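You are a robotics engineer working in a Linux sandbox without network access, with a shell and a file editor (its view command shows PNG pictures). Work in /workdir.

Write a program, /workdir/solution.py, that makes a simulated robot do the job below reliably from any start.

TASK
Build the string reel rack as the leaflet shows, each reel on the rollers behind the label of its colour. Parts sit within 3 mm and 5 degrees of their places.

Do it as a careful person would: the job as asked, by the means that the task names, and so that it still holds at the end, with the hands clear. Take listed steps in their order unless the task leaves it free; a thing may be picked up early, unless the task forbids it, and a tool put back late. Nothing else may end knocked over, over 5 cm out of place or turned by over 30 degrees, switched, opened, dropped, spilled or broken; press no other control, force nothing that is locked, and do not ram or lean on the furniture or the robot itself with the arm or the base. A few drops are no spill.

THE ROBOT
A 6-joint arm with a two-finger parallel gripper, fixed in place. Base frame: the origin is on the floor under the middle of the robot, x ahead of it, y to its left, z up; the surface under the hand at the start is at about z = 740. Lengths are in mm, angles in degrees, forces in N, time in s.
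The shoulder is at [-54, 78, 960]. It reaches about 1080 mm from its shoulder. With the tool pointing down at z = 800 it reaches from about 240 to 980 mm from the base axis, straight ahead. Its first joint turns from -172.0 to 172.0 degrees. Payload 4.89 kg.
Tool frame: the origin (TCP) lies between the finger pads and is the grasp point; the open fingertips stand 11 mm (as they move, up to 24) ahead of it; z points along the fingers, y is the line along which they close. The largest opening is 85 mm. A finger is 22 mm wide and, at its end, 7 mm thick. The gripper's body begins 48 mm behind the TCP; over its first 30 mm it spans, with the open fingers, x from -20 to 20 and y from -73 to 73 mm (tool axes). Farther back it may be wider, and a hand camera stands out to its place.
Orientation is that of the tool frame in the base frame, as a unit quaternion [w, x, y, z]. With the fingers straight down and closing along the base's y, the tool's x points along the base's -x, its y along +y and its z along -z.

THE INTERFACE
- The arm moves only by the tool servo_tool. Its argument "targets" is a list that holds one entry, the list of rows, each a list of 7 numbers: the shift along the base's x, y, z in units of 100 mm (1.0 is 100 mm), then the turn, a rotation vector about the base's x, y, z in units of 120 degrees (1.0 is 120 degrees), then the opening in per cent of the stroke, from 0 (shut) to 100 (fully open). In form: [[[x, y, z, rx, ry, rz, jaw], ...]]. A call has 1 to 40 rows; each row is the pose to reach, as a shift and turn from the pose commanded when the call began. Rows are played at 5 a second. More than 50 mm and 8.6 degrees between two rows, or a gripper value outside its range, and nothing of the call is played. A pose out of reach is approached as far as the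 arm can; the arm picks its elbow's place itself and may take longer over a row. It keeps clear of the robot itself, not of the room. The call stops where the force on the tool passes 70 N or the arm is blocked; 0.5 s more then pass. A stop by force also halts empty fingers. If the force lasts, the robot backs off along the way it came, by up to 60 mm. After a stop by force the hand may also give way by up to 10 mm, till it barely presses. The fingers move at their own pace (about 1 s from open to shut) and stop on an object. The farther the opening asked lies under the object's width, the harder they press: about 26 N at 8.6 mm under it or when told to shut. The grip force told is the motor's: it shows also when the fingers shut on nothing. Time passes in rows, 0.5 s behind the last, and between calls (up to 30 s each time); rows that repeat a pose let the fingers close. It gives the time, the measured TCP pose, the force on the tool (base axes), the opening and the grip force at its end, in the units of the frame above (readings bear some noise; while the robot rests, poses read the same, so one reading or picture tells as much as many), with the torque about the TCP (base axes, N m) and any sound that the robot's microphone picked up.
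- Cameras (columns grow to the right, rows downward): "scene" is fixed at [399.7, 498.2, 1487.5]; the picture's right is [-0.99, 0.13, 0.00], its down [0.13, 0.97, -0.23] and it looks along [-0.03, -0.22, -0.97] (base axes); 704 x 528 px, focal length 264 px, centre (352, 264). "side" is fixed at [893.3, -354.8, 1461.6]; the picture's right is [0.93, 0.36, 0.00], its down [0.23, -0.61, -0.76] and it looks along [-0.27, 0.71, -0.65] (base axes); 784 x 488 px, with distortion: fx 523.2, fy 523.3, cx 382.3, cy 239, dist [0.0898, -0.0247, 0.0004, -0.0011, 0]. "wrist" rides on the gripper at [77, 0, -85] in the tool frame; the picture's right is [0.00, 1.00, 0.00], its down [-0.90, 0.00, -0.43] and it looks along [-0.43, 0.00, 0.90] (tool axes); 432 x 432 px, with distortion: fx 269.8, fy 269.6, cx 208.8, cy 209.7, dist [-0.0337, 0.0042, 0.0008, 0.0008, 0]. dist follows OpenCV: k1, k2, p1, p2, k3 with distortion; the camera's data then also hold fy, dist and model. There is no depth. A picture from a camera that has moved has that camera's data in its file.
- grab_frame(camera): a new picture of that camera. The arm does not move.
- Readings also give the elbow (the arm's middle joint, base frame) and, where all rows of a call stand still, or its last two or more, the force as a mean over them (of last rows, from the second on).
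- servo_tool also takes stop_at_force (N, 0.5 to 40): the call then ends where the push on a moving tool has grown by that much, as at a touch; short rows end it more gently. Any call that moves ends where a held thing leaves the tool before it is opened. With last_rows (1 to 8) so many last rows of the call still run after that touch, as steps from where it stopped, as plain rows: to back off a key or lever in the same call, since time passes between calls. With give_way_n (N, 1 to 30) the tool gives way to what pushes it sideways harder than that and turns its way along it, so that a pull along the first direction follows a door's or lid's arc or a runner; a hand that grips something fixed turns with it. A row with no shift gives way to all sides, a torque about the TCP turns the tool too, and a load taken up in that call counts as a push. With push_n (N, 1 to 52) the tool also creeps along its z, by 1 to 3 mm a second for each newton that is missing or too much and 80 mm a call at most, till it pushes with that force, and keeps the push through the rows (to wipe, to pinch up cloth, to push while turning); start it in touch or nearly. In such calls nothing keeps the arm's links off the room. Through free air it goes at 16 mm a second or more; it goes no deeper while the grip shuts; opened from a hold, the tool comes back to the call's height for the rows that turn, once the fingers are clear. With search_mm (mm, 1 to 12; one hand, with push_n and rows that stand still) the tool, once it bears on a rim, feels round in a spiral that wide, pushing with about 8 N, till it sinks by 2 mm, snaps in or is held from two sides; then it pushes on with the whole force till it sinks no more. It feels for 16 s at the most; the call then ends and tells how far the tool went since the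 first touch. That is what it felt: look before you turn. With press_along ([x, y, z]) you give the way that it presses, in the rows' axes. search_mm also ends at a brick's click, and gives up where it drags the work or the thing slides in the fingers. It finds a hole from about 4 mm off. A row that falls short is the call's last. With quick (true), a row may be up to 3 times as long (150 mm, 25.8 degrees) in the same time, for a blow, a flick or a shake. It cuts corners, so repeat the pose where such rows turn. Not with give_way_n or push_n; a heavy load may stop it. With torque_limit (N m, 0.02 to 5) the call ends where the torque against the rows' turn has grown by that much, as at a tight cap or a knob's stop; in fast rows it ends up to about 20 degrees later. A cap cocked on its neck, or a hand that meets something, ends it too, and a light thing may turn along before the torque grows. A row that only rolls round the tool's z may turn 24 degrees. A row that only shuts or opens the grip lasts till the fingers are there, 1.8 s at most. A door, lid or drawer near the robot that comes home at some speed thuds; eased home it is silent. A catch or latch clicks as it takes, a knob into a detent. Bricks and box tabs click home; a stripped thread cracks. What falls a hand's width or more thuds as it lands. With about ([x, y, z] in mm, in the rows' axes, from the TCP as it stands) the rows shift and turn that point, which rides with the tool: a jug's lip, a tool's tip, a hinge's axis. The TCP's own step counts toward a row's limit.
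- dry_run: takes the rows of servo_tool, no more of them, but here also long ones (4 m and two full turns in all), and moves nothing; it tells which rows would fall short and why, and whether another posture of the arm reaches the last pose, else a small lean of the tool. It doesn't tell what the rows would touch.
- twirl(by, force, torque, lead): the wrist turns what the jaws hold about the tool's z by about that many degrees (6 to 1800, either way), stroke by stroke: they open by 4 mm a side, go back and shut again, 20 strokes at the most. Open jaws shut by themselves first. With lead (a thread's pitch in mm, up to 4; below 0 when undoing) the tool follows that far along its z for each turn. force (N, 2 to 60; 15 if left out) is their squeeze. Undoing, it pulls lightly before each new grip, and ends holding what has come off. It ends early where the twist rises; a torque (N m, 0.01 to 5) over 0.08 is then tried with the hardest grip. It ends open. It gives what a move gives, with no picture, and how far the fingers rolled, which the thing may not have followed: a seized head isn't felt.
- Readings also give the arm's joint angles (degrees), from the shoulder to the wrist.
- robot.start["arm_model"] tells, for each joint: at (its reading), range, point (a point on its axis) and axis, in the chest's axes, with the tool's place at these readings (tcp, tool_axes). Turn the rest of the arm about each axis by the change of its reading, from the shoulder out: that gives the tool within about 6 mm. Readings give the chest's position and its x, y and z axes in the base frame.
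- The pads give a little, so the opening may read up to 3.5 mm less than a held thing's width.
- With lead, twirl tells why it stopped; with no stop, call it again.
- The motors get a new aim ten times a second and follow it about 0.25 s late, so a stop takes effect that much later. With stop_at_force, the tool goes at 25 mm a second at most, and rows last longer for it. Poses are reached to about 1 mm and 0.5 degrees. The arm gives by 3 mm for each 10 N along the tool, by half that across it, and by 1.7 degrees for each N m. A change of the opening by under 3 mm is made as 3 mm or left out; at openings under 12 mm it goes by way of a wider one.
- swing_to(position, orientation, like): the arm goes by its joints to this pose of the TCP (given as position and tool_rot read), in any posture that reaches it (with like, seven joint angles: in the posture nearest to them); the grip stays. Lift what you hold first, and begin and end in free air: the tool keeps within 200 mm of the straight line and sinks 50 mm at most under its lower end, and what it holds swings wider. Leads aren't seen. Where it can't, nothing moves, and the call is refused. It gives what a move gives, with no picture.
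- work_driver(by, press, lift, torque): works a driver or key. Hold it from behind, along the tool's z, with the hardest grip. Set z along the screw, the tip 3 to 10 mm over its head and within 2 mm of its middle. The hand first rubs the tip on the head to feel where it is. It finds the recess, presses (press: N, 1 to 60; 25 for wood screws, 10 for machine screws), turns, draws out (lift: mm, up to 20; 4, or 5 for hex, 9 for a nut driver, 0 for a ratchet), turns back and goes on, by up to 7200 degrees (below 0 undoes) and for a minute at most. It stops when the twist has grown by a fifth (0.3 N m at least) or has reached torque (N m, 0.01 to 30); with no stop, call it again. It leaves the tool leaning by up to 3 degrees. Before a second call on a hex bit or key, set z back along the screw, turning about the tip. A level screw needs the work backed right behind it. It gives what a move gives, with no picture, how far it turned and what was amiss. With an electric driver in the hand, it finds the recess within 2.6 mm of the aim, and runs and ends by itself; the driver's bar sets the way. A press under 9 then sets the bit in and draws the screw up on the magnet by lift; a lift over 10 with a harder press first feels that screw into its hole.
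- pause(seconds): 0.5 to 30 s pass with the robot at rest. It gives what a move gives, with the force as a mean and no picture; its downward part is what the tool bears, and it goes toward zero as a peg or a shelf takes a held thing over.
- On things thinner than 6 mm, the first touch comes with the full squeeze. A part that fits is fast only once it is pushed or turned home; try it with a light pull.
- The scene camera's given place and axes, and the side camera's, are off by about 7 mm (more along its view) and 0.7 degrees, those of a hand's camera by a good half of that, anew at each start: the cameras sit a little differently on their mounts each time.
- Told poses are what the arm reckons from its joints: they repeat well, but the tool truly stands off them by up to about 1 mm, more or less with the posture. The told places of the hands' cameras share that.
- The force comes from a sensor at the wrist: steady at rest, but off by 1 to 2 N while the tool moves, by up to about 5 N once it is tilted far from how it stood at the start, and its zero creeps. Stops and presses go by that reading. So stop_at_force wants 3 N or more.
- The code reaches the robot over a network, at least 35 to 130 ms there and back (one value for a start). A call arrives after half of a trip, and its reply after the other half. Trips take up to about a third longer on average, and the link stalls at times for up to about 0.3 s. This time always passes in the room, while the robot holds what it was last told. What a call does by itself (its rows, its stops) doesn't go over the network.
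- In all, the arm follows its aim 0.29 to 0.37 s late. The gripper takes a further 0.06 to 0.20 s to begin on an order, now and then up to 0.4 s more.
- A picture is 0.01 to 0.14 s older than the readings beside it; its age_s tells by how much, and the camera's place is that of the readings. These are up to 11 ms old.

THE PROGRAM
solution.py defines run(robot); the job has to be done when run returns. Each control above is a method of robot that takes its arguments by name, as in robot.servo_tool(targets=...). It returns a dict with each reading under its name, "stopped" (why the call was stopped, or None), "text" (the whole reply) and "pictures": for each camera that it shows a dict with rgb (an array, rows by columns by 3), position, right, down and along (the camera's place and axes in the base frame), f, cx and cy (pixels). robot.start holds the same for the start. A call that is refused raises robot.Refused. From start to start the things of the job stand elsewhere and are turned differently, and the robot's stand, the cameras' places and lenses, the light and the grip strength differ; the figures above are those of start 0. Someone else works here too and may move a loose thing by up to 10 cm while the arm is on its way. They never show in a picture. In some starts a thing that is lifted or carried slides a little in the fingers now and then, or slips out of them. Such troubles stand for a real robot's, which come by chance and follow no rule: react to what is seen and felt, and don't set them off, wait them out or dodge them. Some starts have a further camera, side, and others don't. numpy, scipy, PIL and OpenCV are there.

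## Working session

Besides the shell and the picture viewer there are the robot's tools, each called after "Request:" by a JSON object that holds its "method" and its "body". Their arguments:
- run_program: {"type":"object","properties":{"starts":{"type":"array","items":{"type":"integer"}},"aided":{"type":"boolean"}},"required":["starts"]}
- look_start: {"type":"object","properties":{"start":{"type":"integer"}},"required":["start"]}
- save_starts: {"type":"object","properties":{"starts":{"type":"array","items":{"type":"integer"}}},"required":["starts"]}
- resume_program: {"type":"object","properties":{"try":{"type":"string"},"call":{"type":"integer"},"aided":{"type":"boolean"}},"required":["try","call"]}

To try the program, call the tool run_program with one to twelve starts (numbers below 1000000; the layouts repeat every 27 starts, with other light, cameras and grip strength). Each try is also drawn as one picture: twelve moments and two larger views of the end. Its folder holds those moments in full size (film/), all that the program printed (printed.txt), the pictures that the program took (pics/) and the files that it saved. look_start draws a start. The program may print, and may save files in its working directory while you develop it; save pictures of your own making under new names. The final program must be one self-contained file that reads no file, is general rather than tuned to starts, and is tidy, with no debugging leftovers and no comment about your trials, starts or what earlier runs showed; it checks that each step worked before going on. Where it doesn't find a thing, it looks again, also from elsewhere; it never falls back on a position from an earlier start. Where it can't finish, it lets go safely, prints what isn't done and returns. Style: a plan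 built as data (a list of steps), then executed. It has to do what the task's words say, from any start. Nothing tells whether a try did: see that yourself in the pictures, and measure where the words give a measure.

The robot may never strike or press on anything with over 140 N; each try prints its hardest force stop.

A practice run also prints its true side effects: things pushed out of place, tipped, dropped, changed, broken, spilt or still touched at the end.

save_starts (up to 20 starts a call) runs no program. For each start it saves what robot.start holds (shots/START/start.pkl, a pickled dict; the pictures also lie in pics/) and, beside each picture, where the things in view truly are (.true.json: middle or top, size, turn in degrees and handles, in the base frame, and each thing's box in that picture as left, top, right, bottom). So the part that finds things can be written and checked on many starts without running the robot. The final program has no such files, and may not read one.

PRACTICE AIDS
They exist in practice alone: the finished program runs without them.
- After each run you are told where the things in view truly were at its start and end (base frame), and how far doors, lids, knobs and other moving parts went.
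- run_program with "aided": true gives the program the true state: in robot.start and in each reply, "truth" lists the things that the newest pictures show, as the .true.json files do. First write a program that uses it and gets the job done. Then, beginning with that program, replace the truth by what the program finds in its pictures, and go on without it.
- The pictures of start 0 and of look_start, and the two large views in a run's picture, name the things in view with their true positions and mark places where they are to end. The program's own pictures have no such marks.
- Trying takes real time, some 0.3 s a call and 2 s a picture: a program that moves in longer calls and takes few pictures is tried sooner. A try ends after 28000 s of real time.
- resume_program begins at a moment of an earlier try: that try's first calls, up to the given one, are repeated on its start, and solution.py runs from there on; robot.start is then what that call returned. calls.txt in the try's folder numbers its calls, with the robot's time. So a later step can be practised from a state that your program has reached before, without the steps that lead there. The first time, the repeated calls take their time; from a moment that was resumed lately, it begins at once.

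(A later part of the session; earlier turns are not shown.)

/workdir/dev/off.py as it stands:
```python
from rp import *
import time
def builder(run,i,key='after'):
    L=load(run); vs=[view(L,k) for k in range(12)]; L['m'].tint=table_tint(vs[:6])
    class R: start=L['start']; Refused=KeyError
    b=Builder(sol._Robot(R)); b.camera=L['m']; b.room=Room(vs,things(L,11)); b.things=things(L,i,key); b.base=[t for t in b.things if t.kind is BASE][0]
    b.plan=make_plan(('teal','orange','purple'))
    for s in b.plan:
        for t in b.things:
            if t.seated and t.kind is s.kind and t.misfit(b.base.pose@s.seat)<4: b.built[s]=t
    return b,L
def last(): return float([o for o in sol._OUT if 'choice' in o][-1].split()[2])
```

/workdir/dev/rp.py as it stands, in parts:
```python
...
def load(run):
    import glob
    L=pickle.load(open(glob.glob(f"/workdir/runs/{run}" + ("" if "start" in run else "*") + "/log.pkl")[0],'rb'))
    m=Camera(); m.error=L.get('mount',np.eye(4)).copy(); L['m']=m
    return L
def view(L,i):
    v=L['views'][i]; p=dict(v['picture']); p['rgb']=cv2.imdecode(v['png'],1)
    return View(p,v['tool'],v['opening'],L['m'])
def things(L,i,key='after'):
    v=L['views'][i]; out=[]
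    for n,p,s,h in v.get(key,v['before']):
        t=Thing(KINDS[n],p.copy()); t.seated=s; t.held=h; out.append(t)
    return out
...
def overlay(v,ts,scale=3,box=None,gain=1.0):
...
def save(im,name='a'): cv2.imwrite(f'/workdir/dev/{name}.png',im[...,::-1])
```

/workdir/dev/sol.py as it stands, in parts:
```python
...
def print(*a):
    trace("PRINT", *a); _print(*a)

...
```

Request:
{"method": "run_program", "body": {"starts": [27,29,32,34,36,38,39,41,43,46,49,52], "aided": true}}

```text
start 27: the program ran to its end; ended at 770 s after 285 calls; force stops 0; side effects: none; picture: runs/019_start27/film.png
truly, at the start (base frame, mm): reel rack base middle [667.0, 343.0, 763.0], turned -48.0 degrees; black divider middle [405.0, 644.0, 778.0], turned 76.0 degrees; black divider middle [381.0, 744.0, 770.0], turned 128.0 degrees; black divider middle [502.0, 655.0, 778.0], turned 36.0 degrees; black divider middle [600.0, 666.0, 770.0], turned 20.0 degrees; steel roller middle [339.0, 453.0, 758.0], turned -135.0 degrees; yellow upright middle [545.0, 499.0, 841.0], turned -45.0 degrees; steel roller middle [378.0, 491.0, 758.0], turned -135.0 degrees; yellow upright middle [595.0, 548.0, 841.0], turned -45.0 degrees; wooden top bar middle [419.0, 532.0, 763.0], turned -45.0 degrees; teal string reel middle [867.0, 132.0, 808.0], turned -135.0 degrees; orange string reel middle [916.0, 82.0, 808.0], turned -135.0 degrees; purple string reel middle [820.0, 184.0, 808.0], turned -135.0 degrees; rack parts board middle [430.0, 543.0, 754.0], turned -45.0 degrees
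truly, at the end (base frame, mm): reel rack base middle [697.0, 308.0, 763.0], turned -49.0 degrees; black divider middle [642.0, 388.0, 781.0], turned 131.0 degrees; black divider middle [381.0, 744.0, 770.0], turned 128.0 degrees; black divider middle [502.0, 655.0, 778.0], turned 36.0 degrees; black divider middle [600.0, 666.0, 770.0], turned 20.0 degrees; steel roller middle [339.0, 453.0, 758.0], turned -135.0 degrees; yellow upright middle [545.0, 499.0, 841.0], turned -45.0 degrees; steel roller middle [378.0, 491.0, 758.0], turned -135.0 degrees; yellow upright middle [595.0, 548.0, 841.0], turned -45.0 degrees; wooden top bar middle [419.0, 532.0, 763.0], turned -45.0 degrees; teal string reel middle [867.0, 132.0, 808.0], turned -135.0 degrees; orange string reel middle [916.0, 82.0, 808.0], turned -135.0 degrees; purple string reel middle [820.0, 184.0, 808.0], turned -135.0 degrees
survey: the base is not seen clearly
survey: the base is not seen clearly
divider into slot 1: the part slipped out of the fingers
divider into slot 1: the fingers missed the divider
divider into slot 1: the fingers missed the divider
divider into slot 1: the fingers missed the divider
divider into slot 1: the fingers missed the divider
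divider into slot 1: the fingers missed the divider
divider into slot 1: the fingers missed the divider
divider into slot 1: the fingers missed the divider
divider into slot 1: the fingers missed the divider
divider into slot 1: the fingers missed the divider
divider into slot 1: the fingers missed the divider
divider into slot 1: the fingers missed the divider
divider into slot 1: the fingers missed the divider
divider into slot 1: the fingers missed the divider
divider into slot 1: the fingers missed the divider
divider into slot 1: the fingers missed the divider
Giving up, as 16 tries did not get the divider into slot 1. Not done: divider into slot 1, divider into slot 2, divider into slot 3, divider into slot 4, roller into the front notches, roller into the rear notches, teal reel behind its label, orange reel behind its label, purple reel behind its label, upright onto pin 1, upright onto pin 2, top bar onto the uprights.
real 1265 cpu 215

start 29: the program ran to its end; ended at 614 s after 304 calls; force stops 0; side effects: none; picture: runs/019_start29/film.png
truly, at the start (base frame, mm): reel rack base middle [579.0, 150.0, 763.0], turned -154.0 degrees; black divider middle [428.0, 469.0, 778.0], turned -70.0 degrees; black divider middle [351.0, 517.0, 778.0], turned 94.0 degrees; black divider middle [258.0, 592.0, 770.0], turned -41.0 degrees; black divider middle [474.0, 583.0, 770.0], turned -118.0 degrees; steel roller middle [269.0, 311.0, 758.0], turned -135.0 degrees; yellow upright middle [474.0, 357.0, 841.0], turned -45.0 degrees; steel roller middle [308.0, 350.0, 758.0], turned -135.0 degrees; yellow upright middle [524.0, 407.0, 841.0], turned -45.0 degrees; wooden top bar middle [349.0, 391.0, 763.0], turned -45.0 degrees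; teal string reel middle [796.0, -10.0, 808.0], turned -135.0 degrees; orange string reel middle [846.0, -59.0, 808.0], turned -135.0 degrees; purple string reel middle [750.0, 42.0, 808.0], turned -135.0 degrees; rack parts board middle [359.0, 402.0, 754.0], turned -45.0 degrees
truly, at the end (base frame, mm): reel rack base middle [579.0, 150.0, 763.0], turned -154.0 degrees; black divider middle [657.0, 175.0, 780.0], turned -154.0 degrees; black divider middle [608.0, 152.0, 780.0], turned 25.0 degrees; black divider middle [511.0, 106.0, 780.0], turned -154.0 degrees; black divider middle [560.0, 129.0, 780.0], turned -155.0 degrees; steel roller middle [569.0, 173.0, 800.0], turned -64.0 degrees; yellow upright middle [689.0, 190.0, 855.0], turned 142.0 degrees; steel roller middle [599.0, 109.0, 800.0], turned -64.0 degrees; yellow upright middle [480.0, 90.0, 855.0], turned 112.0 degrees; wooden top bar middle [584.0, 140.0, 937.0], turned 26.0 degrees; teal string reel middle [633.0, 164.0, 856.0], turned 116.0 degrees; orange string reel middle [584.0, 141.0, 856.0], turned 116.0 degrees; purple string reel middle [535.0, 118.0, 856.0], turned 116.0 degrees
upright onto pin 1: staged drop 16/27
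The rack is built.
real 1041 cpu 98

start 32: the program ran to its end; ended at 892 s after 432 calls; force stops 0; side effects: rack post1 was dropped, not set down; picture: runs/019_start32/film.png
truly, at the start (base frame, mm): reel rack base middle [653.0, 374.0, 763.0], turned 122.0 degrees; black divider middle [322.0, 801.0, 770.0], turned 129.0 degrees; black divider middle [468.0, 754.0, 770.0], turned -132.0 degrees; black divider middle [454.0, 643.0, 778.0], turned -44.0 degrees; black divider middle [529.0, 632.0, 778.0], turned 145.0 degrees; steel roller middle [304.0, 485.0, 758.0], turned -134.0 degrees; yellow upright middle [509.0, 534.0, 841.0], turned -44.0 degrees; steel roller middle [342.0, 525.0, 758.0], turned -134.0 degrees; yellow upright middle [558.0, 584.0, 841.0], turned -44.0 degrees; wooden top bar middle [383.0, 566.0, 763.0], turned -44.0 degrees; teal string reel middle [832.0, 167.0, 808.0], turned -135.0 degrees; orange string reel middle [881.0, 118.0, 808.0], turned -135.0 degrees; purple string reel middle [785.0, 219.0, 808.0], turned -135.0 degrees
truly, at the end (base frame, mm): reel rack base middle [654.0, 374.0, 763.0], turned 122.0 degrees; black divider middle [658.0, 345.0, 780.0], turned 122.0 degrees; black divider middle [630.0, 392.0, 780.0], turned 122.0 degrees; black divider middle [686.0, 300.0, 780.0], turned -58.0 degrees; black divider middle [602.0, 437.0, 780.0], turned 122.0 degrees; steel roller middle [674.0, 387.0, 800.0], turned 32.0 degrees; yellow upright middle [705.0, 270.0, 855.0], turned 24.0 degrees; steel roller middle [614.0, 350.0, 800.0], turned 32.0 degrees; yellow upright middle [583.0, 468.0, 855.0], turned -89.0 degrees; wooden top bar middle [644.0, 368.0, 937.0], turned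 121.0 degrees; teal string reel middle [672.0, 323.0, 855.0], turned -148.0 degrees; orange string reel middle [644.0, 368.0, 855.0], turned -148.0 degrees; purple string reel middle [615.0, 415.0, 855.0], turned -148.0 degrees
upright onto pin 1: staged drop 6/16
upright onto pin 2: staged drop 8/14
upright onto pin 2: staged drop 6/14
The rack is built.
real 1382 cpu 125

start 34: the program ran to its end; ended at 1166 s after 588 calls; force stops 0; side effects: none; picture: runs/019_start34/film.png
truly, at the start (base frame, mm): reel rack base middle [601.0, 164.0, 763.0], turned 59.0 degrees; black divider middle [428.0, 523.0, 778.0], turned 130.0 degrees; black divider middle [298.0, 661.0, 770.0], turned 93.0 degrees; black divider middle [465.0, 487.0, 778.0], turned 125.0 degrees; black divider middle [460.0, 428.0, 778.0], turned -45.0 degrees; steel roller middle [269.0, 311.0, 758.0], turned -135.0 degrees; yellow upright middle [474.0, 357.0, 841.0], turned -45.0 degrees; steel roller middle [308.0, 350.0, 758.0], turned -135.0 degrees; yellow upright middle [524.0, 407.0, 841.0], turned -45.0 degrees; wooden top bar middle [349.0, 391.0, 763.0], turned -45.0 degrees; teal string reel middle [796.0, -10.0, 808.0], turned -135.0 degrees; orange string reel middle [846.0, -59.0, 808.0], turned -135.0 degrees; purple string reel middle [750.0, 43.0, 808.0], turned -135.0 degrees; rack parts board middle [359.0, 402.0, 754.0], turned -45.0 degrees
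truly, at the end (base frame, mm): reel rack base middle [601.0, 164.0, 763.0], turned 59.0 degrees; black divider middle [550.0, 100.0, 780.0], turned 59.0 degrees; black divider middle [633.0, 239.0, 780.0], turned 59.0 degrees; black divider middle [605.0, 193.0, 780.0], turned 59.0 degrees; black divider middle [578.0, 146.0, 780.0], turned -121.0 degrees; steel roller middle [622.0, 152.0, 800.0], turned -31.0 degrees; yellow upright middle [650.0, 270.0, 855.0], turned -118.0 degrees; steel roller middle [561.0, 188.0, 800.0], turned -31.0 degrees; yellow upright middle [533.0, 70.0, 855.0], turned 74.0 degrees; wooden top bar middle [592.0, 169.0, 937.0], turned 59.0 degrees; teal string reel middle [565.0, 123.0, 855.0], turned 149.0 degrees; orange string reel middle [592.0, 169.0, 855.0], turned 149.0 degrees; purple string reel middle [619.0, 216.0, 855.0], turned 149.0 degrees
divider into slot 4: the part slipped out of the fingers
divider into slot 4: the part slipped out of the fingers
divider into slot 4: the part slipped out of the fingers
divider into slot 4: the divider slid too far in the fingers
upright onto pin 1: the part slipped out of the fingers
upright onto pin 1: staged drop 0/15
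upright onto pin 1: staged drop 3/16
The rack is built.
real 1841 cpu 176

start 36: the program ran to its end; ended at 623 s after 339 calls; force stops 0; side effects: none; picture: runs/019_start36/film.png
truly, at the start (base frame, mm): reel rack base middle [600.0, 341.0, 763.0], turned 112.0 degrees; black divider middle [373.0, 606.0, 778.0], turned 154.0 degrees; black divider middle [366.0, 817.0, 770.0], turned -52.0 degrees; black divider middle [473.0, 706.0, 770.0], turned -134.0 degrees; black divider middle [460.0, 581.0, 778.0], turned -46.0 degrees; steel roller middle [253.0, 454.0, 758.0], turned -136.0 degrees; yellow upright middle [459.0, 495.0, 841.0], turned -46.0 degrees; steel roller middle [292.0, 492.0, 758.0], turned -136.0 degrees; yellow upright middle [510.0, 543.0, 841.0], turned -46.0 degrees; wooden top bar middle [334.0, 532.0, 763.0], turned -46.0 degrees; teal string reel middle [796.0, 132.0, 808.0], turned -135.0 degrees; orange string reel middle [846.0, 82.0, 808.0], turned -135.0 degrees; purple string reel middle [750.0, 184.0, 808.0], turned -135.0 degrees; rack parts board middle [345.0, 542.0, 754.0], turned -46.0 degrees
truly, at the end (base frame, mm): reel rack base middle [600.0, 341.0, 763.0], turned 112.0 degrees; black divider middle [621.0, 262.0, 780.0], turned 112.0 degrees; black divider middle [601.0, 312.0, 780.0], turned -68.0 degrees; black divider middle [580.0, 362.0, 780.0], turned 112.0 degrees; black divider middle [560.0, 412.0, 780.0], turned -68.0 degrees; steel roller middle [623.0, 350.0, 800.0], turned 22.0 degrees; yellow upright middle [634.0, 230.0, 855.0], turned 13.0 degrees; steel roller middle [558.0, 323.0, 800.0], turned 22.0 degrees; yellow upright middle [547.0, 445.0, 855.0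], turned -138.0 degrees; wooden top bar middle [590.0, 337.0, 937.0], turned 112.0 degrees; teal string reel middle [611.0, 287.0, 855.0], turned -158.0 degrees; orange string reel middle [591.0, 337.0, 855.0], turned -158.0 degrees; purple string reel middle [570.0, 387.0, 855.0], turned -158.0 degrees
top bar onto the uprights: the part slipped out of the fingers
The rack is built.
real 1222 cpu 127

start 38: the program ran to its end; ended at 676 s after 315 calls; force stops 0; side effects: none; picture: runs/019_start38/film.png
truly, at the start (base frame, mm): reel rack base middle [515.0, 350.0, 763.0], turned 35.0 degrees; black divider middle [259.0, 790.0, 770.0], turned -26.0 degrees; black divider middle [346.0, 684.0, 778.0], turned -45.0 degrees; black divider middle [468.0, 731.0, 770.0], turned -32.0 degrees; black divider middle [381.0, 639.0, 778.0], turned -53.0 degrees; steel roller middle [233.0, 488.0, 758.0], turned -135.0 degrees; yellow upright middle [439.0, 534.0, 841.0], turned -45.0 degrees; steel roller middle [272.0, 527.0, 758.0], turned -135.0 degrees; yellow upright middle [488.0, 583.0, 841.0], turned -45.0 degrees; wooden top bar middle [293.0, 550.0, 759.0], turned -45.0 degrees; teal string reel middle [736.0, 192.0, 808.0], turned -149.0 degrees; orange string reel middle [772.0, 131.0, 808.0], turned -149.0 degrees; purple string reel middle [704.0, 254.0, 808.0], turned -149.0 degrees; rack parts board middle [324.0, 578.0, 754.0], turned -45.0 degrees
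truly, at the end (base frame, mm): reel rack base middle [515.0, 350.0, 763.0], turned 35.0 degrees; black divider middle [442.0, 312.0, 780.0], turned -144.0 degrees; black divider middle [530.0, 375.0, 780.0], turned -145.0 degrees; black divider middle [486.0, 344.0, 780.0], turned -145.0 degrees; black divider middle [574.0, 406.0, 780.0], turned -145.0 degrees; steel roller middle [528.0, 331.0, 800.0], turned 126.0 degrees; yellow upright middle [439.0, 534.0, 841.0], turned -45.0 degrees; steel roller middle [488.0, 388.0, 800.0], turned 125.0 degrees; yellow upright middle [488.0, 583.0, 841.0], turned -45.0 degrees; wooden top bar middle [779.0, 359.0, 747.0], turned 140.0 degrees; teal string reel middle [464.0, 327.0, 856.0], turned 126.0 degrees; orange string reel middle [508.0, 359.0, 856.0], turned 125.0 degrees; purple string reel middle [667.0, 328.0, 773.0], turned -137.0 degrees
purple reel behind its label: staged drop 2/18
Giving up, as the purple reel is not to be found. Not done: purple reel behind its label, upright onto pin 1, upright onto pin 2, top bar onto the uprights.
real 1212 cpu 136

start 39: the program ran to its end; ended at 803 s after 325 calls; force stops 0; side effects: none; picture: runs/019_start39/film.png
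truly, at the start (base frame, mm): reel rack base middle [598.0, 266.0, 763.0], turned 76.0 degrees; black divider middle [449.0, 591.0, 778.0], turned -49.0 degrees; black divider middle [389.0, 623.0, 778.0], turned 160.0 degrees; black divider middle [560.0, 628.0, 770.0], turned 31.0 degrees; black divider middle [287.0, 704.0, 770.0], turned 87.0 degrees; steel roller middle [304.0, 417.0, 758.0], turned -135.0 degrees; yellow upright middle [510.0, 463.0, 841.0], turned -45.0 degrees; steel roller middle [343.0, 456.0, 758.0], turned -135.0 degrees; yellow upright middle [559.0, 513.0, 841.0], turned -45.0 degrees; wooden top bar middle [384.0, 497.0, 763.0], turned -45.0 degrees; teal string reel middle [832.0, 96.0, 808.0], turned -135.0 degrees; orange string reel middle [881.0, 47.0, 808.0], turned -135.0 degrees; purple string reel middle [785.0, 149.0, 808.0], turned -135.0 degrees; reel board middle [833.0, 98.0, 771.0], turned -45.0 degrees
truly, at the end (base frame, mm): reel rack base middle [598.0, 266.0, 763.0], turned 76.0 degrees; black divider middle [569.0, 190.0, 780.0], turned -104.0 degrees; black divider middle [581.0, 242.0, 780.0], turned 76.0 degrees; black divider middle [594.0, 295.0, 780.0], turned -104.0 degrees; black divider middle [607.0, 347.0, 780.0], turned -104.0 degrees; steel roller middle [622.0, 261.0, 800.0], turned -14.0 degrees; yellow upright middle [684.0, 232.0, 750.0], turned -14.0 degrees; steel roller middle [513.0, 347.0, 750.0], turned -11.0 degrees; yellow upright middle [559.0, 513.0, 841.0], turned -45.0 degrees; wooden top bar middle [721.0, 420.0, 747.0], turned -40.0 degrees; teal string reel middle [832.0, 96.0, 808.0], turned -135.0 degrees; orange string reel middle [881.0, 47.0, 808.0], turned -135.0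 degrees; purple string reel middle [782.0, 146.0, 808.0], turned -135.0 degrees
roller into the rear notches: staged drop 0/21
roller into the rear notches: staged drop 9/17
roller into the rear notches: staged drop 7/14
Giving up, as 16 tries did not get the roller into the rear notches. Not done: roller into the rear notches, teal reel behind its label, orange reel behind its label, purple reel behind its label, upright onto pin 1, upright onto pin 2, top bar onto the uprights.
real 1313 cpu 175

start 41: the program ran to its end; ended at 1111 s after 509 calls; force stops 0; side effects: rack teal on the floor; picture: runs/019_start41/film.png
truly, at the start (base frame, mm): reel rack base middle [679.0, 262.0, 763.0], turned -23.0 degrees; black divider middle [410.0, 761.0, 770.0], turned -101.0 degrees; black divider middle [520.0, 666.0, 778.0], turned 146.0 degrees; black divider middle [527.0, 573.0, 778.0], turned -45.0 degrees; black divider middle [547.0, 518.0, 778.0], turned -66.0 degrees; steel roller middle [375.0, 417.0, 758.0], turned -135.0 degrees; yellow upright middle [581.0, 463.0, 841.0], turned -45.0 degrees; steel roller middle [414.0, 456.0, 758.0], turned -135.0 degrees; yellow upright middle [630.0, 513.0, 841.0], turned -45.0 degrees; wooden top bar middle [455.0, 497.0, 763.0], turned -45.0 degrees; teal string reel middle [902.0, 96.0, 808.0], turned -135.0 degrees; orange string reel middle [952.0, 47.0, 808.0], turned -135.0 degrees; purple string reel middle [856.0, 149.0, 808.0], turned -135.0 degrees; rack parts board middle [465.0, 508.0, 754.0], turned -45.0 degrees
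truly, at the end (base frame, mm): reel rack base middle [679.0, 262.0, 763.0], turned -23.0 degrees; black divider middle [758.0, 240.0, 780.0], turned 157.0 degrees; black divider middle [659.0, 282.0, 780.0], turned 157.0 degrees; black divider middle [610.0, 303.0, 780.0], turned -23.0 degrees; black divider middle [709.0, 261.0, 780.0], turned -23.0 degrees; steel roller middle [670.0, 240.0, 800.0], turned -113.0 degrees; yellow upright middle [580.0, 463.0, 841.0], turned -45.0 degrees; steel roller middle [698.0, 304.0, 800.0], turned 67.0 degrees; yellow upright middle [630.0, 513.0, 841.0], turned -45.0 degrees; wooden top bar middle [455.0, 497.0, 763.0], turned -45.0 degrees; teal string reel middle [678.0, -35.0, 15.0], turned -9.0 degrees; orange string reel middle [947.0, 47.0, 808.0], turned -137.0 degrees; purple string reel middle [854.0, 150.0, 808.0], turned -137.0 degrees
divider into slot 3: the part slipped out of the fingers
roller into the rear notches: staged drop 1/16
teal reel behind its label: staged drop 3/16
teal reel behind its label: the fingers missed the teal reel
teal reel behind its label: the teal reel is not where it was
teal reel behind its label: the teal reel is not where it was
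Giving up, as the teal reel is not to be found. Not done: teal reel behind its label, orange reel behind its label, purple reel behind its label, upright onto pin 1, upright onto pin 2, top bar onto the uprights.
real 1738 cpu 235

start 43: the program ran to its end; ended at 893 s after 446 calls; force stops 0; side effects: none; picture: runs/019_start43/film.png
truly, at the start (base frame, mm): reel rack base middle [575.0, 361.0, 763.0], turned -108.0 degrees; black divider middle [255.0, 796.0, 770.0], turned -137.0 degrees; black divider middle [370.0, 891.0, 770.0], turned 136.0 degrees; black divider middle [452.0, 733.0, 778.0], turned 102.0 degrees; black divider middle [481.0, 652.0, 778.0], turned -46.0 degrees; steel roller middle [289.0, 537.0, 758.0], turned -136.0 degrees; yellow upright middle [495.0, 581.0, 841.0], turned -46.0 degrees; steel roller middle [328.0, 576.0, 758.0], turned -136.0 degrees; yellow upright middle [545.0, 630.0, 841.0], turned -46.0 degrees; wooden top bar middle [369.0, 616.0, 763.0], turned -46.0 degrees; teal string reel middle [796.0, 202.0, 808.0], turned -135.0 degrees; orange string reel middle [846.0, 153.0, 808.0], turned -135.0 degrees; purple string reel middle [750.0, 255.0, 808.0], turned -135.0 degrees; reel board middle [798.0, 204.0, 771.0], turned -45.0 degrees
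truly, at the end (base frame, mm): reel rack base middle [575.0, 361.0, 763.0], turned -108.0 degrees; black divider middle [594.0, 384.0, 780.0], turned 72.0 degrees; black divider middle [578.0, 332.0, 780.0], turned 72.0 degrees; black divider middle [610.0, 436.0, 780.0], turned 72.0 degrees; black divider middle [561.0, 280.0, 780.0], turned -108.0 degrees; steel roller middle [552.0, 369.0, 800.0], turned 163.0 degrees; yellow upright middle [551.0, 247.0, 855.0], turned 180.0 degrees; steel roller middle [620.0, 348.0, 800.0], turned -17.0 degrees; yellow upright middle [621.0, 469.0, 855.0], turned -174.0 degrees; wooden top bar middle [586.0, 358.0, 937.0], turned -108.0 degrees; teal string reel middle [602.0, 410.0, 855.0], turned 163.0 degrees; orange string reel middle [586.0, 358.0, 855.0], turned 163.0 degrees; purple string reel middle [569.0, 307.0, 855.0], turned 163.0 degrees
divider into slot 2: the part slipped out of the fingers
divider into slot 2: the part slipped out of the fingers
roller into the front notches: staged drop 3/13
roller into the rear notches: staged drop 1/19
upright onto pin 2: staged drop 4/15
The rack is built.
real 1583 cpu 198

start 46: the program ran to its end; ended at 996 s after 474 calls; force stops 0; side effects: none; picture: runs/019_start46/film.png
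truly, at the start (base frame, mm): reel rack base middle [529.0, 279.0, 763.0], turned -140.0 degrees; black divider middle [309.0, 775.0, 770.0], turned 0.0 degrees; black divider middle [447.0, 748.0, 770.0], turned 179.0 degrees; black divider middle [421.0, 609.0, 778.0], turned -45.0 degrees; black divider middle [498.0, 599.0, 778.0], turned -58.0 degrees; steel roller middle [269.0, 453.0, 758.0], turned -135.0 degrees; yellow upright middle [474.0, 499.0, 841.0], turned -45.0 degrees; steel roller middle [308.0, 492.0, 758.0], turned -135.0 degrees; yellow upright middle [524.0, 548.0, 841.0], turned -45.0 degrees; wooden top bar middle [349.0, 533.0, 763.0], turned -45.0 degrees; teal string reel middle [796.0, 132.0, 808.0], turned -135.0 degrees; orange string reel middle [846.0, 82.0, 808.0], turned -135.0 degrees; purple string reel middle [750.0, 184.0, 808.0], turned -135.0 degrees; rack parts board middle [359.0, 543.0, 754.0], turned -45.0 degrees
truly, at the end (base frame, mm): reel rack base middle [529.0, 279.0, 763.0], turned -140.0 degrees; black divider middle [474.0, 218.0, 780.0], turned 40.0 degrees; black divider middle [557.0, 288.0, 780.0], turned 40.0 degrees; black divider middle [598.0, 323.0, 780.0], turned -140.0 degrees; black divider middle [515.0, 253.0, 780.0], turned -140.0 degrees; steel roller middle [513.0, 297.0, 800.0], turned 130.0 degrees; yellow upright middle [474.0, 499.0, 841.0], turned -45.0 degrees; steel roller middle [559.0, 243.0, 800.0], turned 130.0 degrees; yellow upright middle [524.0, 548.0, 841.0], turned -45.0 degrees; wooden top bar middle [350.0, 533.0, 763.0], turned -46.0 degrees; teal string reel middle [578.0, 305.0, 856.0], turned 130.0 degrees; orange string reel middle [914.0, 14.0, 755.0], turned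 -131.0 degrees; purple string reel middle [749.0, 184.0, 808.0], turned -135.0 degrees
divider into slot 2: the part slipped out of the fingers
roller into the front notches: staged drop 9/17
orange reel behind its label: staged drop 1/18
orange reel behind its label: the orange reel is not where it was
orange reel behind its label: the orange reel is not where it was
orange reel behind its label: the orange reel is not where it was
orange reel behind its label: the orange reel is not where it was
orange reel behind its label: the orange reel is not where it was
orange reel behind its label: the orange reel is not where it was
orange reel behind its label: the orange reel is not where it was
orange reel behind its label: the orange reel is not where it was
orange reel behind its label: the orange reel is not where it was
orange reel behind its label: the orange reel is not where it was
orange reel behind its label: the orange reel is not where it was
orange reel behind its label: the orange reel is not where it was
orange reel behind its label: the orange reel is not where it was
orange reel behind its label: the orange reel is not where it was
orange reel behind its label: the orange reel is not where it was
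Giving up, as 16 tries did not get the orange reel behind its label. Not done: orange reel behind its label, purple reel behind its label, upright onto pin 1, upright onto pin 2, top bar onto the uprights.
real 1651 cpu 236

start 49: the program ran to its end; ended at 609 s after 276 calls; force stops 0; side effects: none; picture: runs/019_start49/film.png
truly, at the start (base frame, mm): reel rack base middle [610.0, 214.0, 763.0], turned 58.0 degrees; black divider middle [363.0, 529.0, 778.0], turned 37.0 degrees; black divider middle [435.0, 598.0, 778.0], turned 108.0 degrees; black divider middle [492.0, 466.0, 778.0], turned -29.0 degrees; black divider middle [391.0, 717.0, 770.0], turned -25.0 degrees; steel roller middle [315.0, 340.0, 758.0], turned -131.0 degrees; yellow upright middle [517.0, 398.0, 841.0], turned -41.0 degrees; steel roller middle [351.0, 381.0, 758.0], turned -131.0 degrees; yellow upright middle [564.0, 451.0, 841.0], turned -41.0 degrees; wooden top bar middle [390.0, 424.0, 763.0], turned -41.0 degrees; teal string reel middle [832.0, 26.0, 808.0], turned -135.0 degrees; orange string reel middle [881.0, -24.0, 808.0], turned -135.0 degrees; purple string reel middle [785.0, 78.0, 808.0], turned -135.0 degrees; reel board middle [833.0, 27.0, 771.0], turned -45.0 degrees
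truly, at the end (base frame, mm): reel rack base middle [610.0, 214.0, 763.0], turned 58.0 degrees; black divider middle [616.0, 243.0, 780.0], turned -123.0 degrees; black divider middle [586.0, 197.0, 780.0], turned 58.0 degrees; black divider middle [644.0, 289.0, 780.0], turned -123.0 degrees; black divider middle [557.0, 152.0, 780.0], turned -123.0 degrees; steel roller middle [631.0, 202.0, 800.0], turned -33.0 degrees; yellow upright middle [518.0, 398.0, 841.0], turned -41.0 degrees; steel roller middle [572.0, 240.0, 800.0], turned -33.0 degrees; yellow upright middle [564.0, 451.0, 841.0], turned -41.0 degrees; wooden top bar middle [390.0, 424.0, 763.0], turned -41.0 degrees; teal string reel middle [668.0, -110.0, 755.0], turned 94.0 degrees; orange string reel middle [881.0, -23.0, 808.0], turned -135.0 degrees; purple string reel middle [782.0, 75.0, 808.0], turned -134.0 degrees
roller into the rear notches: staged drop 0/18
teal reel behind its label: staged drop 5/17
Giving up, as the teal reel is not to be found. Not done: teal reel behind its label, orange reel behind its label, purple reel behind its label, upright onto pin 1, upright onto pin 2, top bar onto the uprights.
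real 1035 cpu 116

start 52: the program ran to its end; ended at 675 s after 338 calls; force stops 0; side effects: none; picture: runs/019_start52/film.png
truly, at the start (base frame, mm): reel rack base middle [619.0, 242.0, 763.0], turned -123.0 degrees; black divider middle [412.0, 617.0, 778.0], turned -45.0 degrees; black divider middle [496.0, 549.0, 778.0], turned 50.0 degrees; black divider middle [574.0, 623.0, 770.0], turned 83.0 degrees; black divider middle [351.0, 679.0, 770.0], turned -164.0 degrees; steel roller middle [339.0, 382.0, 758.0], turned -135.0 degrees; yellow upright middle [545.0, 428.0, 841.0], turned -45.0 degrees; steel roller middle [378.0, 421.0, 758.0], turned -135.0 degrees; yellow upright middle [595.0, 477.0, 841.0], turned -45.0 degrees; wooden top bar middle [419.0, 462.0, 763.0], turned -45.0 degrees; teal string reel middle [867.0, 61.0, 808.0], turned -135.0 degrees; orange string reel middle [916.0, 11.0, 808.0], turned -135.0 degrees; purple string reel middle [820.0, 113.0, 808.0], turned -135.0 degrees
truly, at the end (base frame, mm): reel rack base middle [619.0, 242.0, 763.0], turned -123.0 degrees; black divider middle [673.0, 303.0, 780.0], turned -123.0 degrees; black divider middle [614.0, 213.0, 780.0], turned 57.0 degrees; black divider middle [584.0, 167.0, 780.0], turned -123.0 degrees; black divider middle [643.0, 258.0, 780.0], turned 57.0 degrees; steel roller middle [599.0, 255.0, 800.0], turned -33.0 degrees; yellow upright middle [692.0, 332.0, 855.0], turned 177.0 degrees; steel roller middle [658.0, 217.0, 800.0], turned -33.0 degrees; yellow upright middle [564.0, 139.0, 855.0], turned -38.0 degrees; wooden top bar middle [629.0, 235.0, 937.0], turned 56.0 degrees; teal string reel middle [658.0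, 281.0, 856.0], turned 147.0 degrees; orange string reel middle [629.0, 236.0, 856.0], turned 147.0 degrees; purple string reel middle [598.0, 191.0, 856.0], turned 147.0 degrees
divider into slot 2: the part slipped out of the fingers
The rack is built.
real 1337 cpu 195
```

```bash
cd /workdir/runs && head -150 019_start27/trace.txt | grep -v "view \|choice\|settle" | cut -c1-190
```

```text
[12] found base 0.32 [671.48 340.45 763.  ] [  0.     0.   -48.01]
[12] calibrated [0.83 0.64] [-5.47  1.24 -8.26] [-0.01 -0.24  0.97]
[12] tall leaflet 0.71 [890.54 447.04 874.15]
[12] tall upright 0.75 [556.71 492.94 839.5 ]
[12] tall upright 0.7 [607.31 542.42 839.5 ]
[12] tall teal reel 0.56 [872.79 120.23 808.  ]
[12] tall purple reel 0.57 [827.03 172.66 808.  ]
[12] tall orange reel 0.61 [923.1   69.64 805.55]
[24] calibrated [0.52 0.41] [-10.14   0.55  -8.87] [-0.22  0.28  1.  ]
[24] PRINT survey: the base is not seen clearly
[36] found base 0.32 [671.13 340.45 763.  ] [  0.   0. -48.]
[36] calibrated [0.82 0.64] [-5.72  1.65 -8.12] [-0.   -0.12  0.96]
[36] tall leaflet 0.69 [890.39 447.74 874.15]
[36] tall upright 0.72 [556.49 493.68 839.5 ]
[36] tall upright 0.67 [607.08 543.4  839.5 ]
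[36] tall teal reel 0.55 [874.25 120.97 805.44]
[36] tall purple reel 0.58 [827.32 173.29 808.  ]
[36] tall orange reel 0.54 [921.58  70.84 808.  ]
[48] calibrated [0.53 0.43] [-9.74  0.59 -8.54] [-0.25  0.33  0.99]
[48] PRINT survey: the base is not seen clearly
[60] found base 0.32 [671.38 340.38 763.  ] [  0.     0.   -48.06]
[60] calibrated [0.86 0.67] [-2.09  0.22 -8.64] [ 0.06 -0.15  0.67]
[60] tall leaflet 0.71 [886.38 450.96 874.15]
[60] tall upright 0.79 [552.26 494.83 839.5 ]
[60] tall upright 0.78 [602.46 544.34 839.5 ]
[60] tall teal reel 0.55 [871.41 124.13 806.15]
[60] tall purple reel 0.57 [824.85 176.31 808.  ]
[60] tall orange reel 0.61 [921.32  73.94 805.4 ]
[72] calibrated [0.98 0.74] [ 2.9  -1.52 -9.63] [0.14 0.09 0.14]
[72] tall leaflet 0.85 [879.39 458.87 874.15]
[72] tall upright 0.85 [545.07 498.42 839.5 ]
[72] tall upright 0.76 [594.35 547.73 840.71]
[72] tall teal reel 0.54 [866.75 131.43 808.  ]
[72] tall purple reel 0.61 [820.51 183.34 808.  ]
[72] tall orange reel 0.65 [916.32  81.98 808.  ]
[72] found top bar 0.8 [418.96 532.11 763.  ] [  0.     0.   135.15]
[72] found divider 0.79 [405.14 644.22 778.  ] [  0.     0.   -13.89]
[72] found divider 0.85 [501.98 654.75 778.  ] [ -0.    -0.   126.21]
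[72] found divider 0.87 [600.13 665.91 770.  ] [ -0.    -0.   109.48]
[72] found divider 0.88 [380.87 743.77 770.  ] [   0.     -0.   -142.15]
[72] found roller 0.57 [339.15 452.86 758.  ] [ -0.     0.   135.05]
[72] found roller 0.57 [378.46 491.93 758.  ] [  0.    -0.   134.97]
[72] labels ('teal', 'orange', 'purple') [0.95 0.96 0.94]
[72] == step divider into slot 1 1
[72] grip divider [405.14 644.22 778.  ] [ 0.   -0.   25.45] lean 0.0 30 None
[74] fit part 0.64 158 [-0.4   0.02  0.  ] [ 0.    0.   -0.27]
[77] gripped 15.9 [0.3 0.  0.4] [ 0.39  0.14 -0.45]
[78]    true black divider [405.0, 644.0, 848.0] 76.0 0 in tool [-0.1  0.3 25.5] w 15.9
[79] fit held 0.89 106 [-0.75 -0.24 -0.03] [-0.03 -0.    0.03] centre [-0.32 -0.23 24.97]
[80] TEXT ['stopped in row 19: the held thing left the tool; the commanded pose is now the measured one']
[80]    true black divider [610.0, 422.0, 781.0] 132.0 45 in tool [-0.3 15.7 79.7] w 0.0
[80] PRINT divider into slot 1: the part slipped out of the fingers
[89] found base 0.68 [666.58 342.99 763.  ] [ -0.    -0.   -47.78]
[89] reviewed upright 0.8 [-0.42  0.04 -0.  ]
[89] reviewed upright 0.75 [ 0.13  0.46 -1.18]
[89] found divider 0.7 [609.83 422.   780.3 ] [  20.58  -53.24 -128.96]
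[89] == step divider into slot 1 2
[89] grip divider [609.83 422.   780.3 ] [-5.52 12.78  6.57] lean 45.02 74 [-1.  0.  0.]
[91] fit part 0.71 133 [ 0.07  0.07 -0.07] [0.  0.1 0.1]
[94]    true reel rack base [669.0, 339.0, 763.0] -48.0 0 in tool [-10.4 -99.1  35.7] w 42.0
[94]    true black divider [613.0, 417.0, 783.0] 132.0 38 in tool [-3.9 -3.8 13.6] w 42.0
[94] gripped 42.0 [-1.3  6.5  3.5] [-0.76 -2.46  1.26]
[95]    true black divider [612.0, 418.0, 781.0] 132.0 45 in tool [-5.5 -2.7 15.4] w 74.0
[95] PRINT divider into slot 1: the fingers missed the divider
[102] found base 0.66 [669.31 338.92 763.  ] [ -0.    -0.   -47.74]
[102] reviewed upright 0.8 [-0.1  -0.16  0.  ]
[102] reviewed upright 0.77 [-0.05 -0.04 -0.03]
[102] reviewed top bar 0.76 [ 0.26 -0.11  0.  ]
[102] reviewed divider 0.8 [-0.47  0.26 -0.  ]
[102] reviewed divider 0.67 [ 2.44 -4.22 -0.06]
[102] == step divider into slot 1 3
[102] grip divider [612.28 417.66 780.23] [ 5.5  12.78  6.59] lean 44.78 74 [1. 0. 0.]
[104] fit part 0.79 126 [-0.89 -0.27  0.28] [-0.   -0.2  -0.21]
[107]    true reel rack base [673.0, 336.0, 763.0] -48.0 0 in tool [ 27.3 -99.3  20. ] w 42.0
[107]    true black divider [617.0, 415.0, 783.0] 132.0 38 in tool [ 4.3 -3.3 13.9] w 42.0
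[107] gripped 42.0 [-4.4  4.   4.5] [ 0.97 -2.2   1.68]
[108]    true black divider [616.0, 415.0, 781.0] 132.0 45 in tool [ 6.4 -3.  15. ] w 74.8
[108] PRINT divider into slot 1: the fingers missed the divider
[115] found base 0.67 [672.79 335.95 763.  ] [ -0.    -0.   -47.95]
[115] reviewed upright 0.81 [0.12 0.16 0.  ]
[115] reviewed upright 0.77 [ 0.21  0.28 -0.  ]
[115] reviewed top bar 0.75 [0.   0.02 0.  ]
[115] reviewed divider 0.65 [ 3.43 -3.56  0.32]
[115] == step divider into slot 1 4
[115] grip divider [616.1  414.98 780.55] [13.68 12.88 28.9 ] lean 9.8 40 [0. 0. 1.]
[117] fit part 0.63 123 [ 0.05  0.01 -0.01] [ 0.   -0.24 -0.24]
[120] gripped 29.1 [ 0.8 -1.7  6.1] [-0.3   0.8   3.03]
[121] PRINT divider into slot 1: the fingers missed the divider
[128] found base 0.65 [672.76 336.04 763.  ] [ -0.    -0.   -47.99]
[128] reviewed upright 0.79 [ 0.2  -0.09  0.  ]
[128] reviewed upright 0.81 [0.08 0.12 0.  ]
```

```bash
cd /workdir/runs && cat ../dev/slips.py; grep -h "slipped\|slid too" 01[3-9]*/printed.txt | sed 's/ \(into\|onto\|behind\).*: / /' | sort | uniq -c; ls -d 01[3-9]* | wc -l
```

```text
import glob,re,sys
for d in sorted(sum([glob.glob(f'../runs/{a}*') for a in sys.argv[1:]],[])):
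    out=[];cur=None
    for l in open(d+'/trace.txt'):
        m=re.match(r'\[\d+\] grip ([a-z ]+) ',l)
        if m: cur=[m.group(1).split()[-1][:2],0.0,'']; out.append(cur)
        m=re.match(r'\[\d+\] fit held ([\d.]+) \d+ \[([^\]]*)\]',l)
        if m and cur and float(m.group(1))>0.4 and not cur[2]: cur[1]+=float(m.group(2).split()[2])
        if cur and 'inserted' in l: cur[2]+='.' 
        if cur and 'PRINT' in l and ('left the tool' in l or 'slipped' in l or 'slid' in l): cur[2]+='!OUT'
    print(d[8:],' '.join(f"{k}{'' if abs(s)<2 else round(s)}{t if t!='.' else ''}" for k,s,t in out)[:130])
      2 divider the divider slid too far in the fingers
     19 divider the part slipped out of the fingers
      1 top bar the part slipped out of the fingers
      3 upright the part slipped out of the fingers
70
```

```bash
cd /workdir/runs && tail -n +151 019_start27/trace.txt | grep " grip \|gripped\|true black\|choice" | cut -c1-150; cd ../dev; export OMP_NUM_THREADS=1 OPENBLAS_NUM_THREADS=1; cat > t.py <<'E'
from off import *
L=load('019_start27'); ids=[i for i,v in enumerate(L['views']) if 82<v['call']<92 or v['call']==116 or v['call']==129]
print(ids)
ims=[overlay(view(L,i),things(L,ids[2]),1.4,gain=1.5) for i in ids]
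save(np.vstack([np.hstack(ims[:3]),np.hstack(ims[3:6])]))
E
python3 t.py
```

```text
[128] choice 66.02
[128] grip divider [616.5  415.35 780.55] [-13.67  12.86  28.92] lean 9.95 40 [0. 0. 1.]
[133] gripped 28.8 [ 0.3 -1.9  5.3] [1.04 0.83 3.17]
[141] choice 67.46
[141] grip divider [616.5  415.5  780.59] [-5.51 12.78  6.57] lean 44.95 74 [-1.  0.  0.]
[146]    true black divider [620.0, 411.0, 783.0] 132.0 38 in tool [-4.4 -3.6 13.9] w 41.6
[146] gripped 41.6 [-1.5  6.5  5.1] [-0.93 -2.46  1.38]
[147]    true black divider [619.0, 412.0, 781.0] 132.0 45 in tool [-6.  -2.6 15.6] w 74.4
[154] choice 69.34
[154] grip divider [619.31 411.62 780.55] [ 5.52 12.79  6.55] lean 45.09 74 [1. 0. 0.]
[159]    true black divider [624.0, 408.0, 782.0] 132.0 38 in tool [ 5.1 -3.8 14.9] w 41.6
[159] gripped 41.6 [-6.4  1.9  3.7] [ 0.78 -2.42  1.9 ]
[167] choice 69.91
[167] grip divider [623.33 408.54 780.63] [-18.33  12.66  29.12] lean 9.94 40 [0. 0. 1.]
[172] gripped 28.8 [ 0.3 -1.3  6. ] [-0.42  0.25  3.21]
[180] choice 69.96
[180] grip divider [623.19 408.58 780.3 ] [-5.51 12.82  6.54] lean 44.97 74 [-1.  0.  0.]
[185]    true black divider [627.0, 404.0, 783.0] 132.0 38 in tool [-4.7 -4.  13.7] w 41.6
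[185] gripped 41.6 [-3.2  3.6  5.5] [-1.24 -2.45  1.58]
[186]    true black divider [626.0, 405.0, 781.0] 132.0 45 in tool [-6.3 -3.  15.4] w 74.8
[193] choice 70.38
[193] grip divider [625.99 404.76 780.51] [ 5.51 12.8   6.56] lean 44.9 74 [1. 0. 0.]
[198]    true black divider [630.0, 401.0, 783.0] 132.0 38 in tool [ 5.1 -4.3 14.2] w 41.2
[198] gripped 41.2 [-6.1  6.   6.9] [ 1.15 -3.15  2.24]
[199]    true black divider [629.0, 402.0, 781.0] 132.0 45 in tool [ 6.8 -3.3 15.9] w 74.0
[206] choice 69.37
[206] grip divider [629.24 401.76 780.91] [18.33 12.87 28.91] lean 9.96 40 [0. 0. 1.]
[211] gripped 28.8 [ 0.8 -2.2  5.7] [0.63 1.09 2.87]
[219] choice 71.03
[219] grip divider [629.4  401.92 780.62] [-5.51 12.81  6.56] lean 44.87 74 [-1.  0.  0.]
[224]    true black divider [633.0, 397.0, 783.0] 132.0 38 in tool [-4.5 -4.  13.3] w 42.0
[224] gripped 42.0 [-4.5  4.5  3.5] [-0.81 -2.39  1.01]
[225]    true black divider [632.0, 398.0, 781.0] 132.0 45 in tool [-6.1 -2.9 15.1] w 74.8
[232] choice 71.93
[232] grip divider [632.41 398.02 780.58] [ 5.49 12.78  6.61] lean 44.58 74 [1. 0. 0.]
[237]    true black divider [637.0, 395.0, 783.0] 131.0 38 in tool [ 4.4 -3.7 14.4] w 41.6
[237] gripped 41.6 [-4.6  3.8  4.8] [ 1.38 -2.61  1.45]
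[238]    true black divider [636.0, 395.0, 781.0] 131.0 45 in tool [ 6.6 -3.5 15.6] w 74.4
[245] choice 70.92
[245] grip divider [635.65 394.99 780.28] [-5.52 12.82  6.52] lean 45.2 74 [-1.  0.  0.]
[250]    true black divider [639.0, 390.0, 783.0] 131.0 38 in tool [-4.9 -3.7 14. ] w 41.6
[250] gripped 41.6 [-4.7  3.9  5.8] [-1.55 -2.52  1.77]
[251]    true black divider [639.0, 391.0, 781.0] 131.0 45 in tool [-7.  -3.4 15.1] w 74.4
[258] choice 71.05
[258] grip divider [638.65 390.88 780.59] [-18.36  12.86  28.91] lean 10.29 40 [0. 0. 1.]
[263] gripped 29.1 [ 0.5 -1.6  6.8] [-0.52  0.98  2.79]
[271] choice 71.0
[271] grip divider [638.6  390.81 780.27] [ 5.51 12.8   6.57] lean 44.83 74 [1. 0. 0.]
[276]    true black divider [643.0, 388.0, 783.0] 131.0 38 in tool [ 4.2 -3.1 14. ] w 42.0
[276] gripped 42.0 [-4.7  3.8  3.7] [ 0.75 -2.25  1.84]
[277]    true black divider [642.0, 388.0, 781.0] 131.0 45 in tool [ 6.5 -2.8 15.1] w 74.8
[38, 39, 40, 41]Traceback (most recent call last):
  File "/workdir/dev/t.py", line 5, in <module>
    save(np.vstack([np.hstack(ims[:3]),np.hstack(ims[3:6])]))
         ~~~~~~~~~^^^^^^^^^^^^^^^^^^^^^^^^^^^^^^^^^^^^^^^^^^
    return _nx.concatenate(arrs, 0, dtype=dtype, casting=casting)
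           ~~~~~~~~~~~~~~~^^^^^^^^^^^^^^^^^^^^^^^^^^^^^^^^^^^^^^^
ValueError: all the input array dimensions except for the concatenation axis must match exactly, but along dimension 1, the array at index 0 has size 1815 and the array at index 1 has size 605
```

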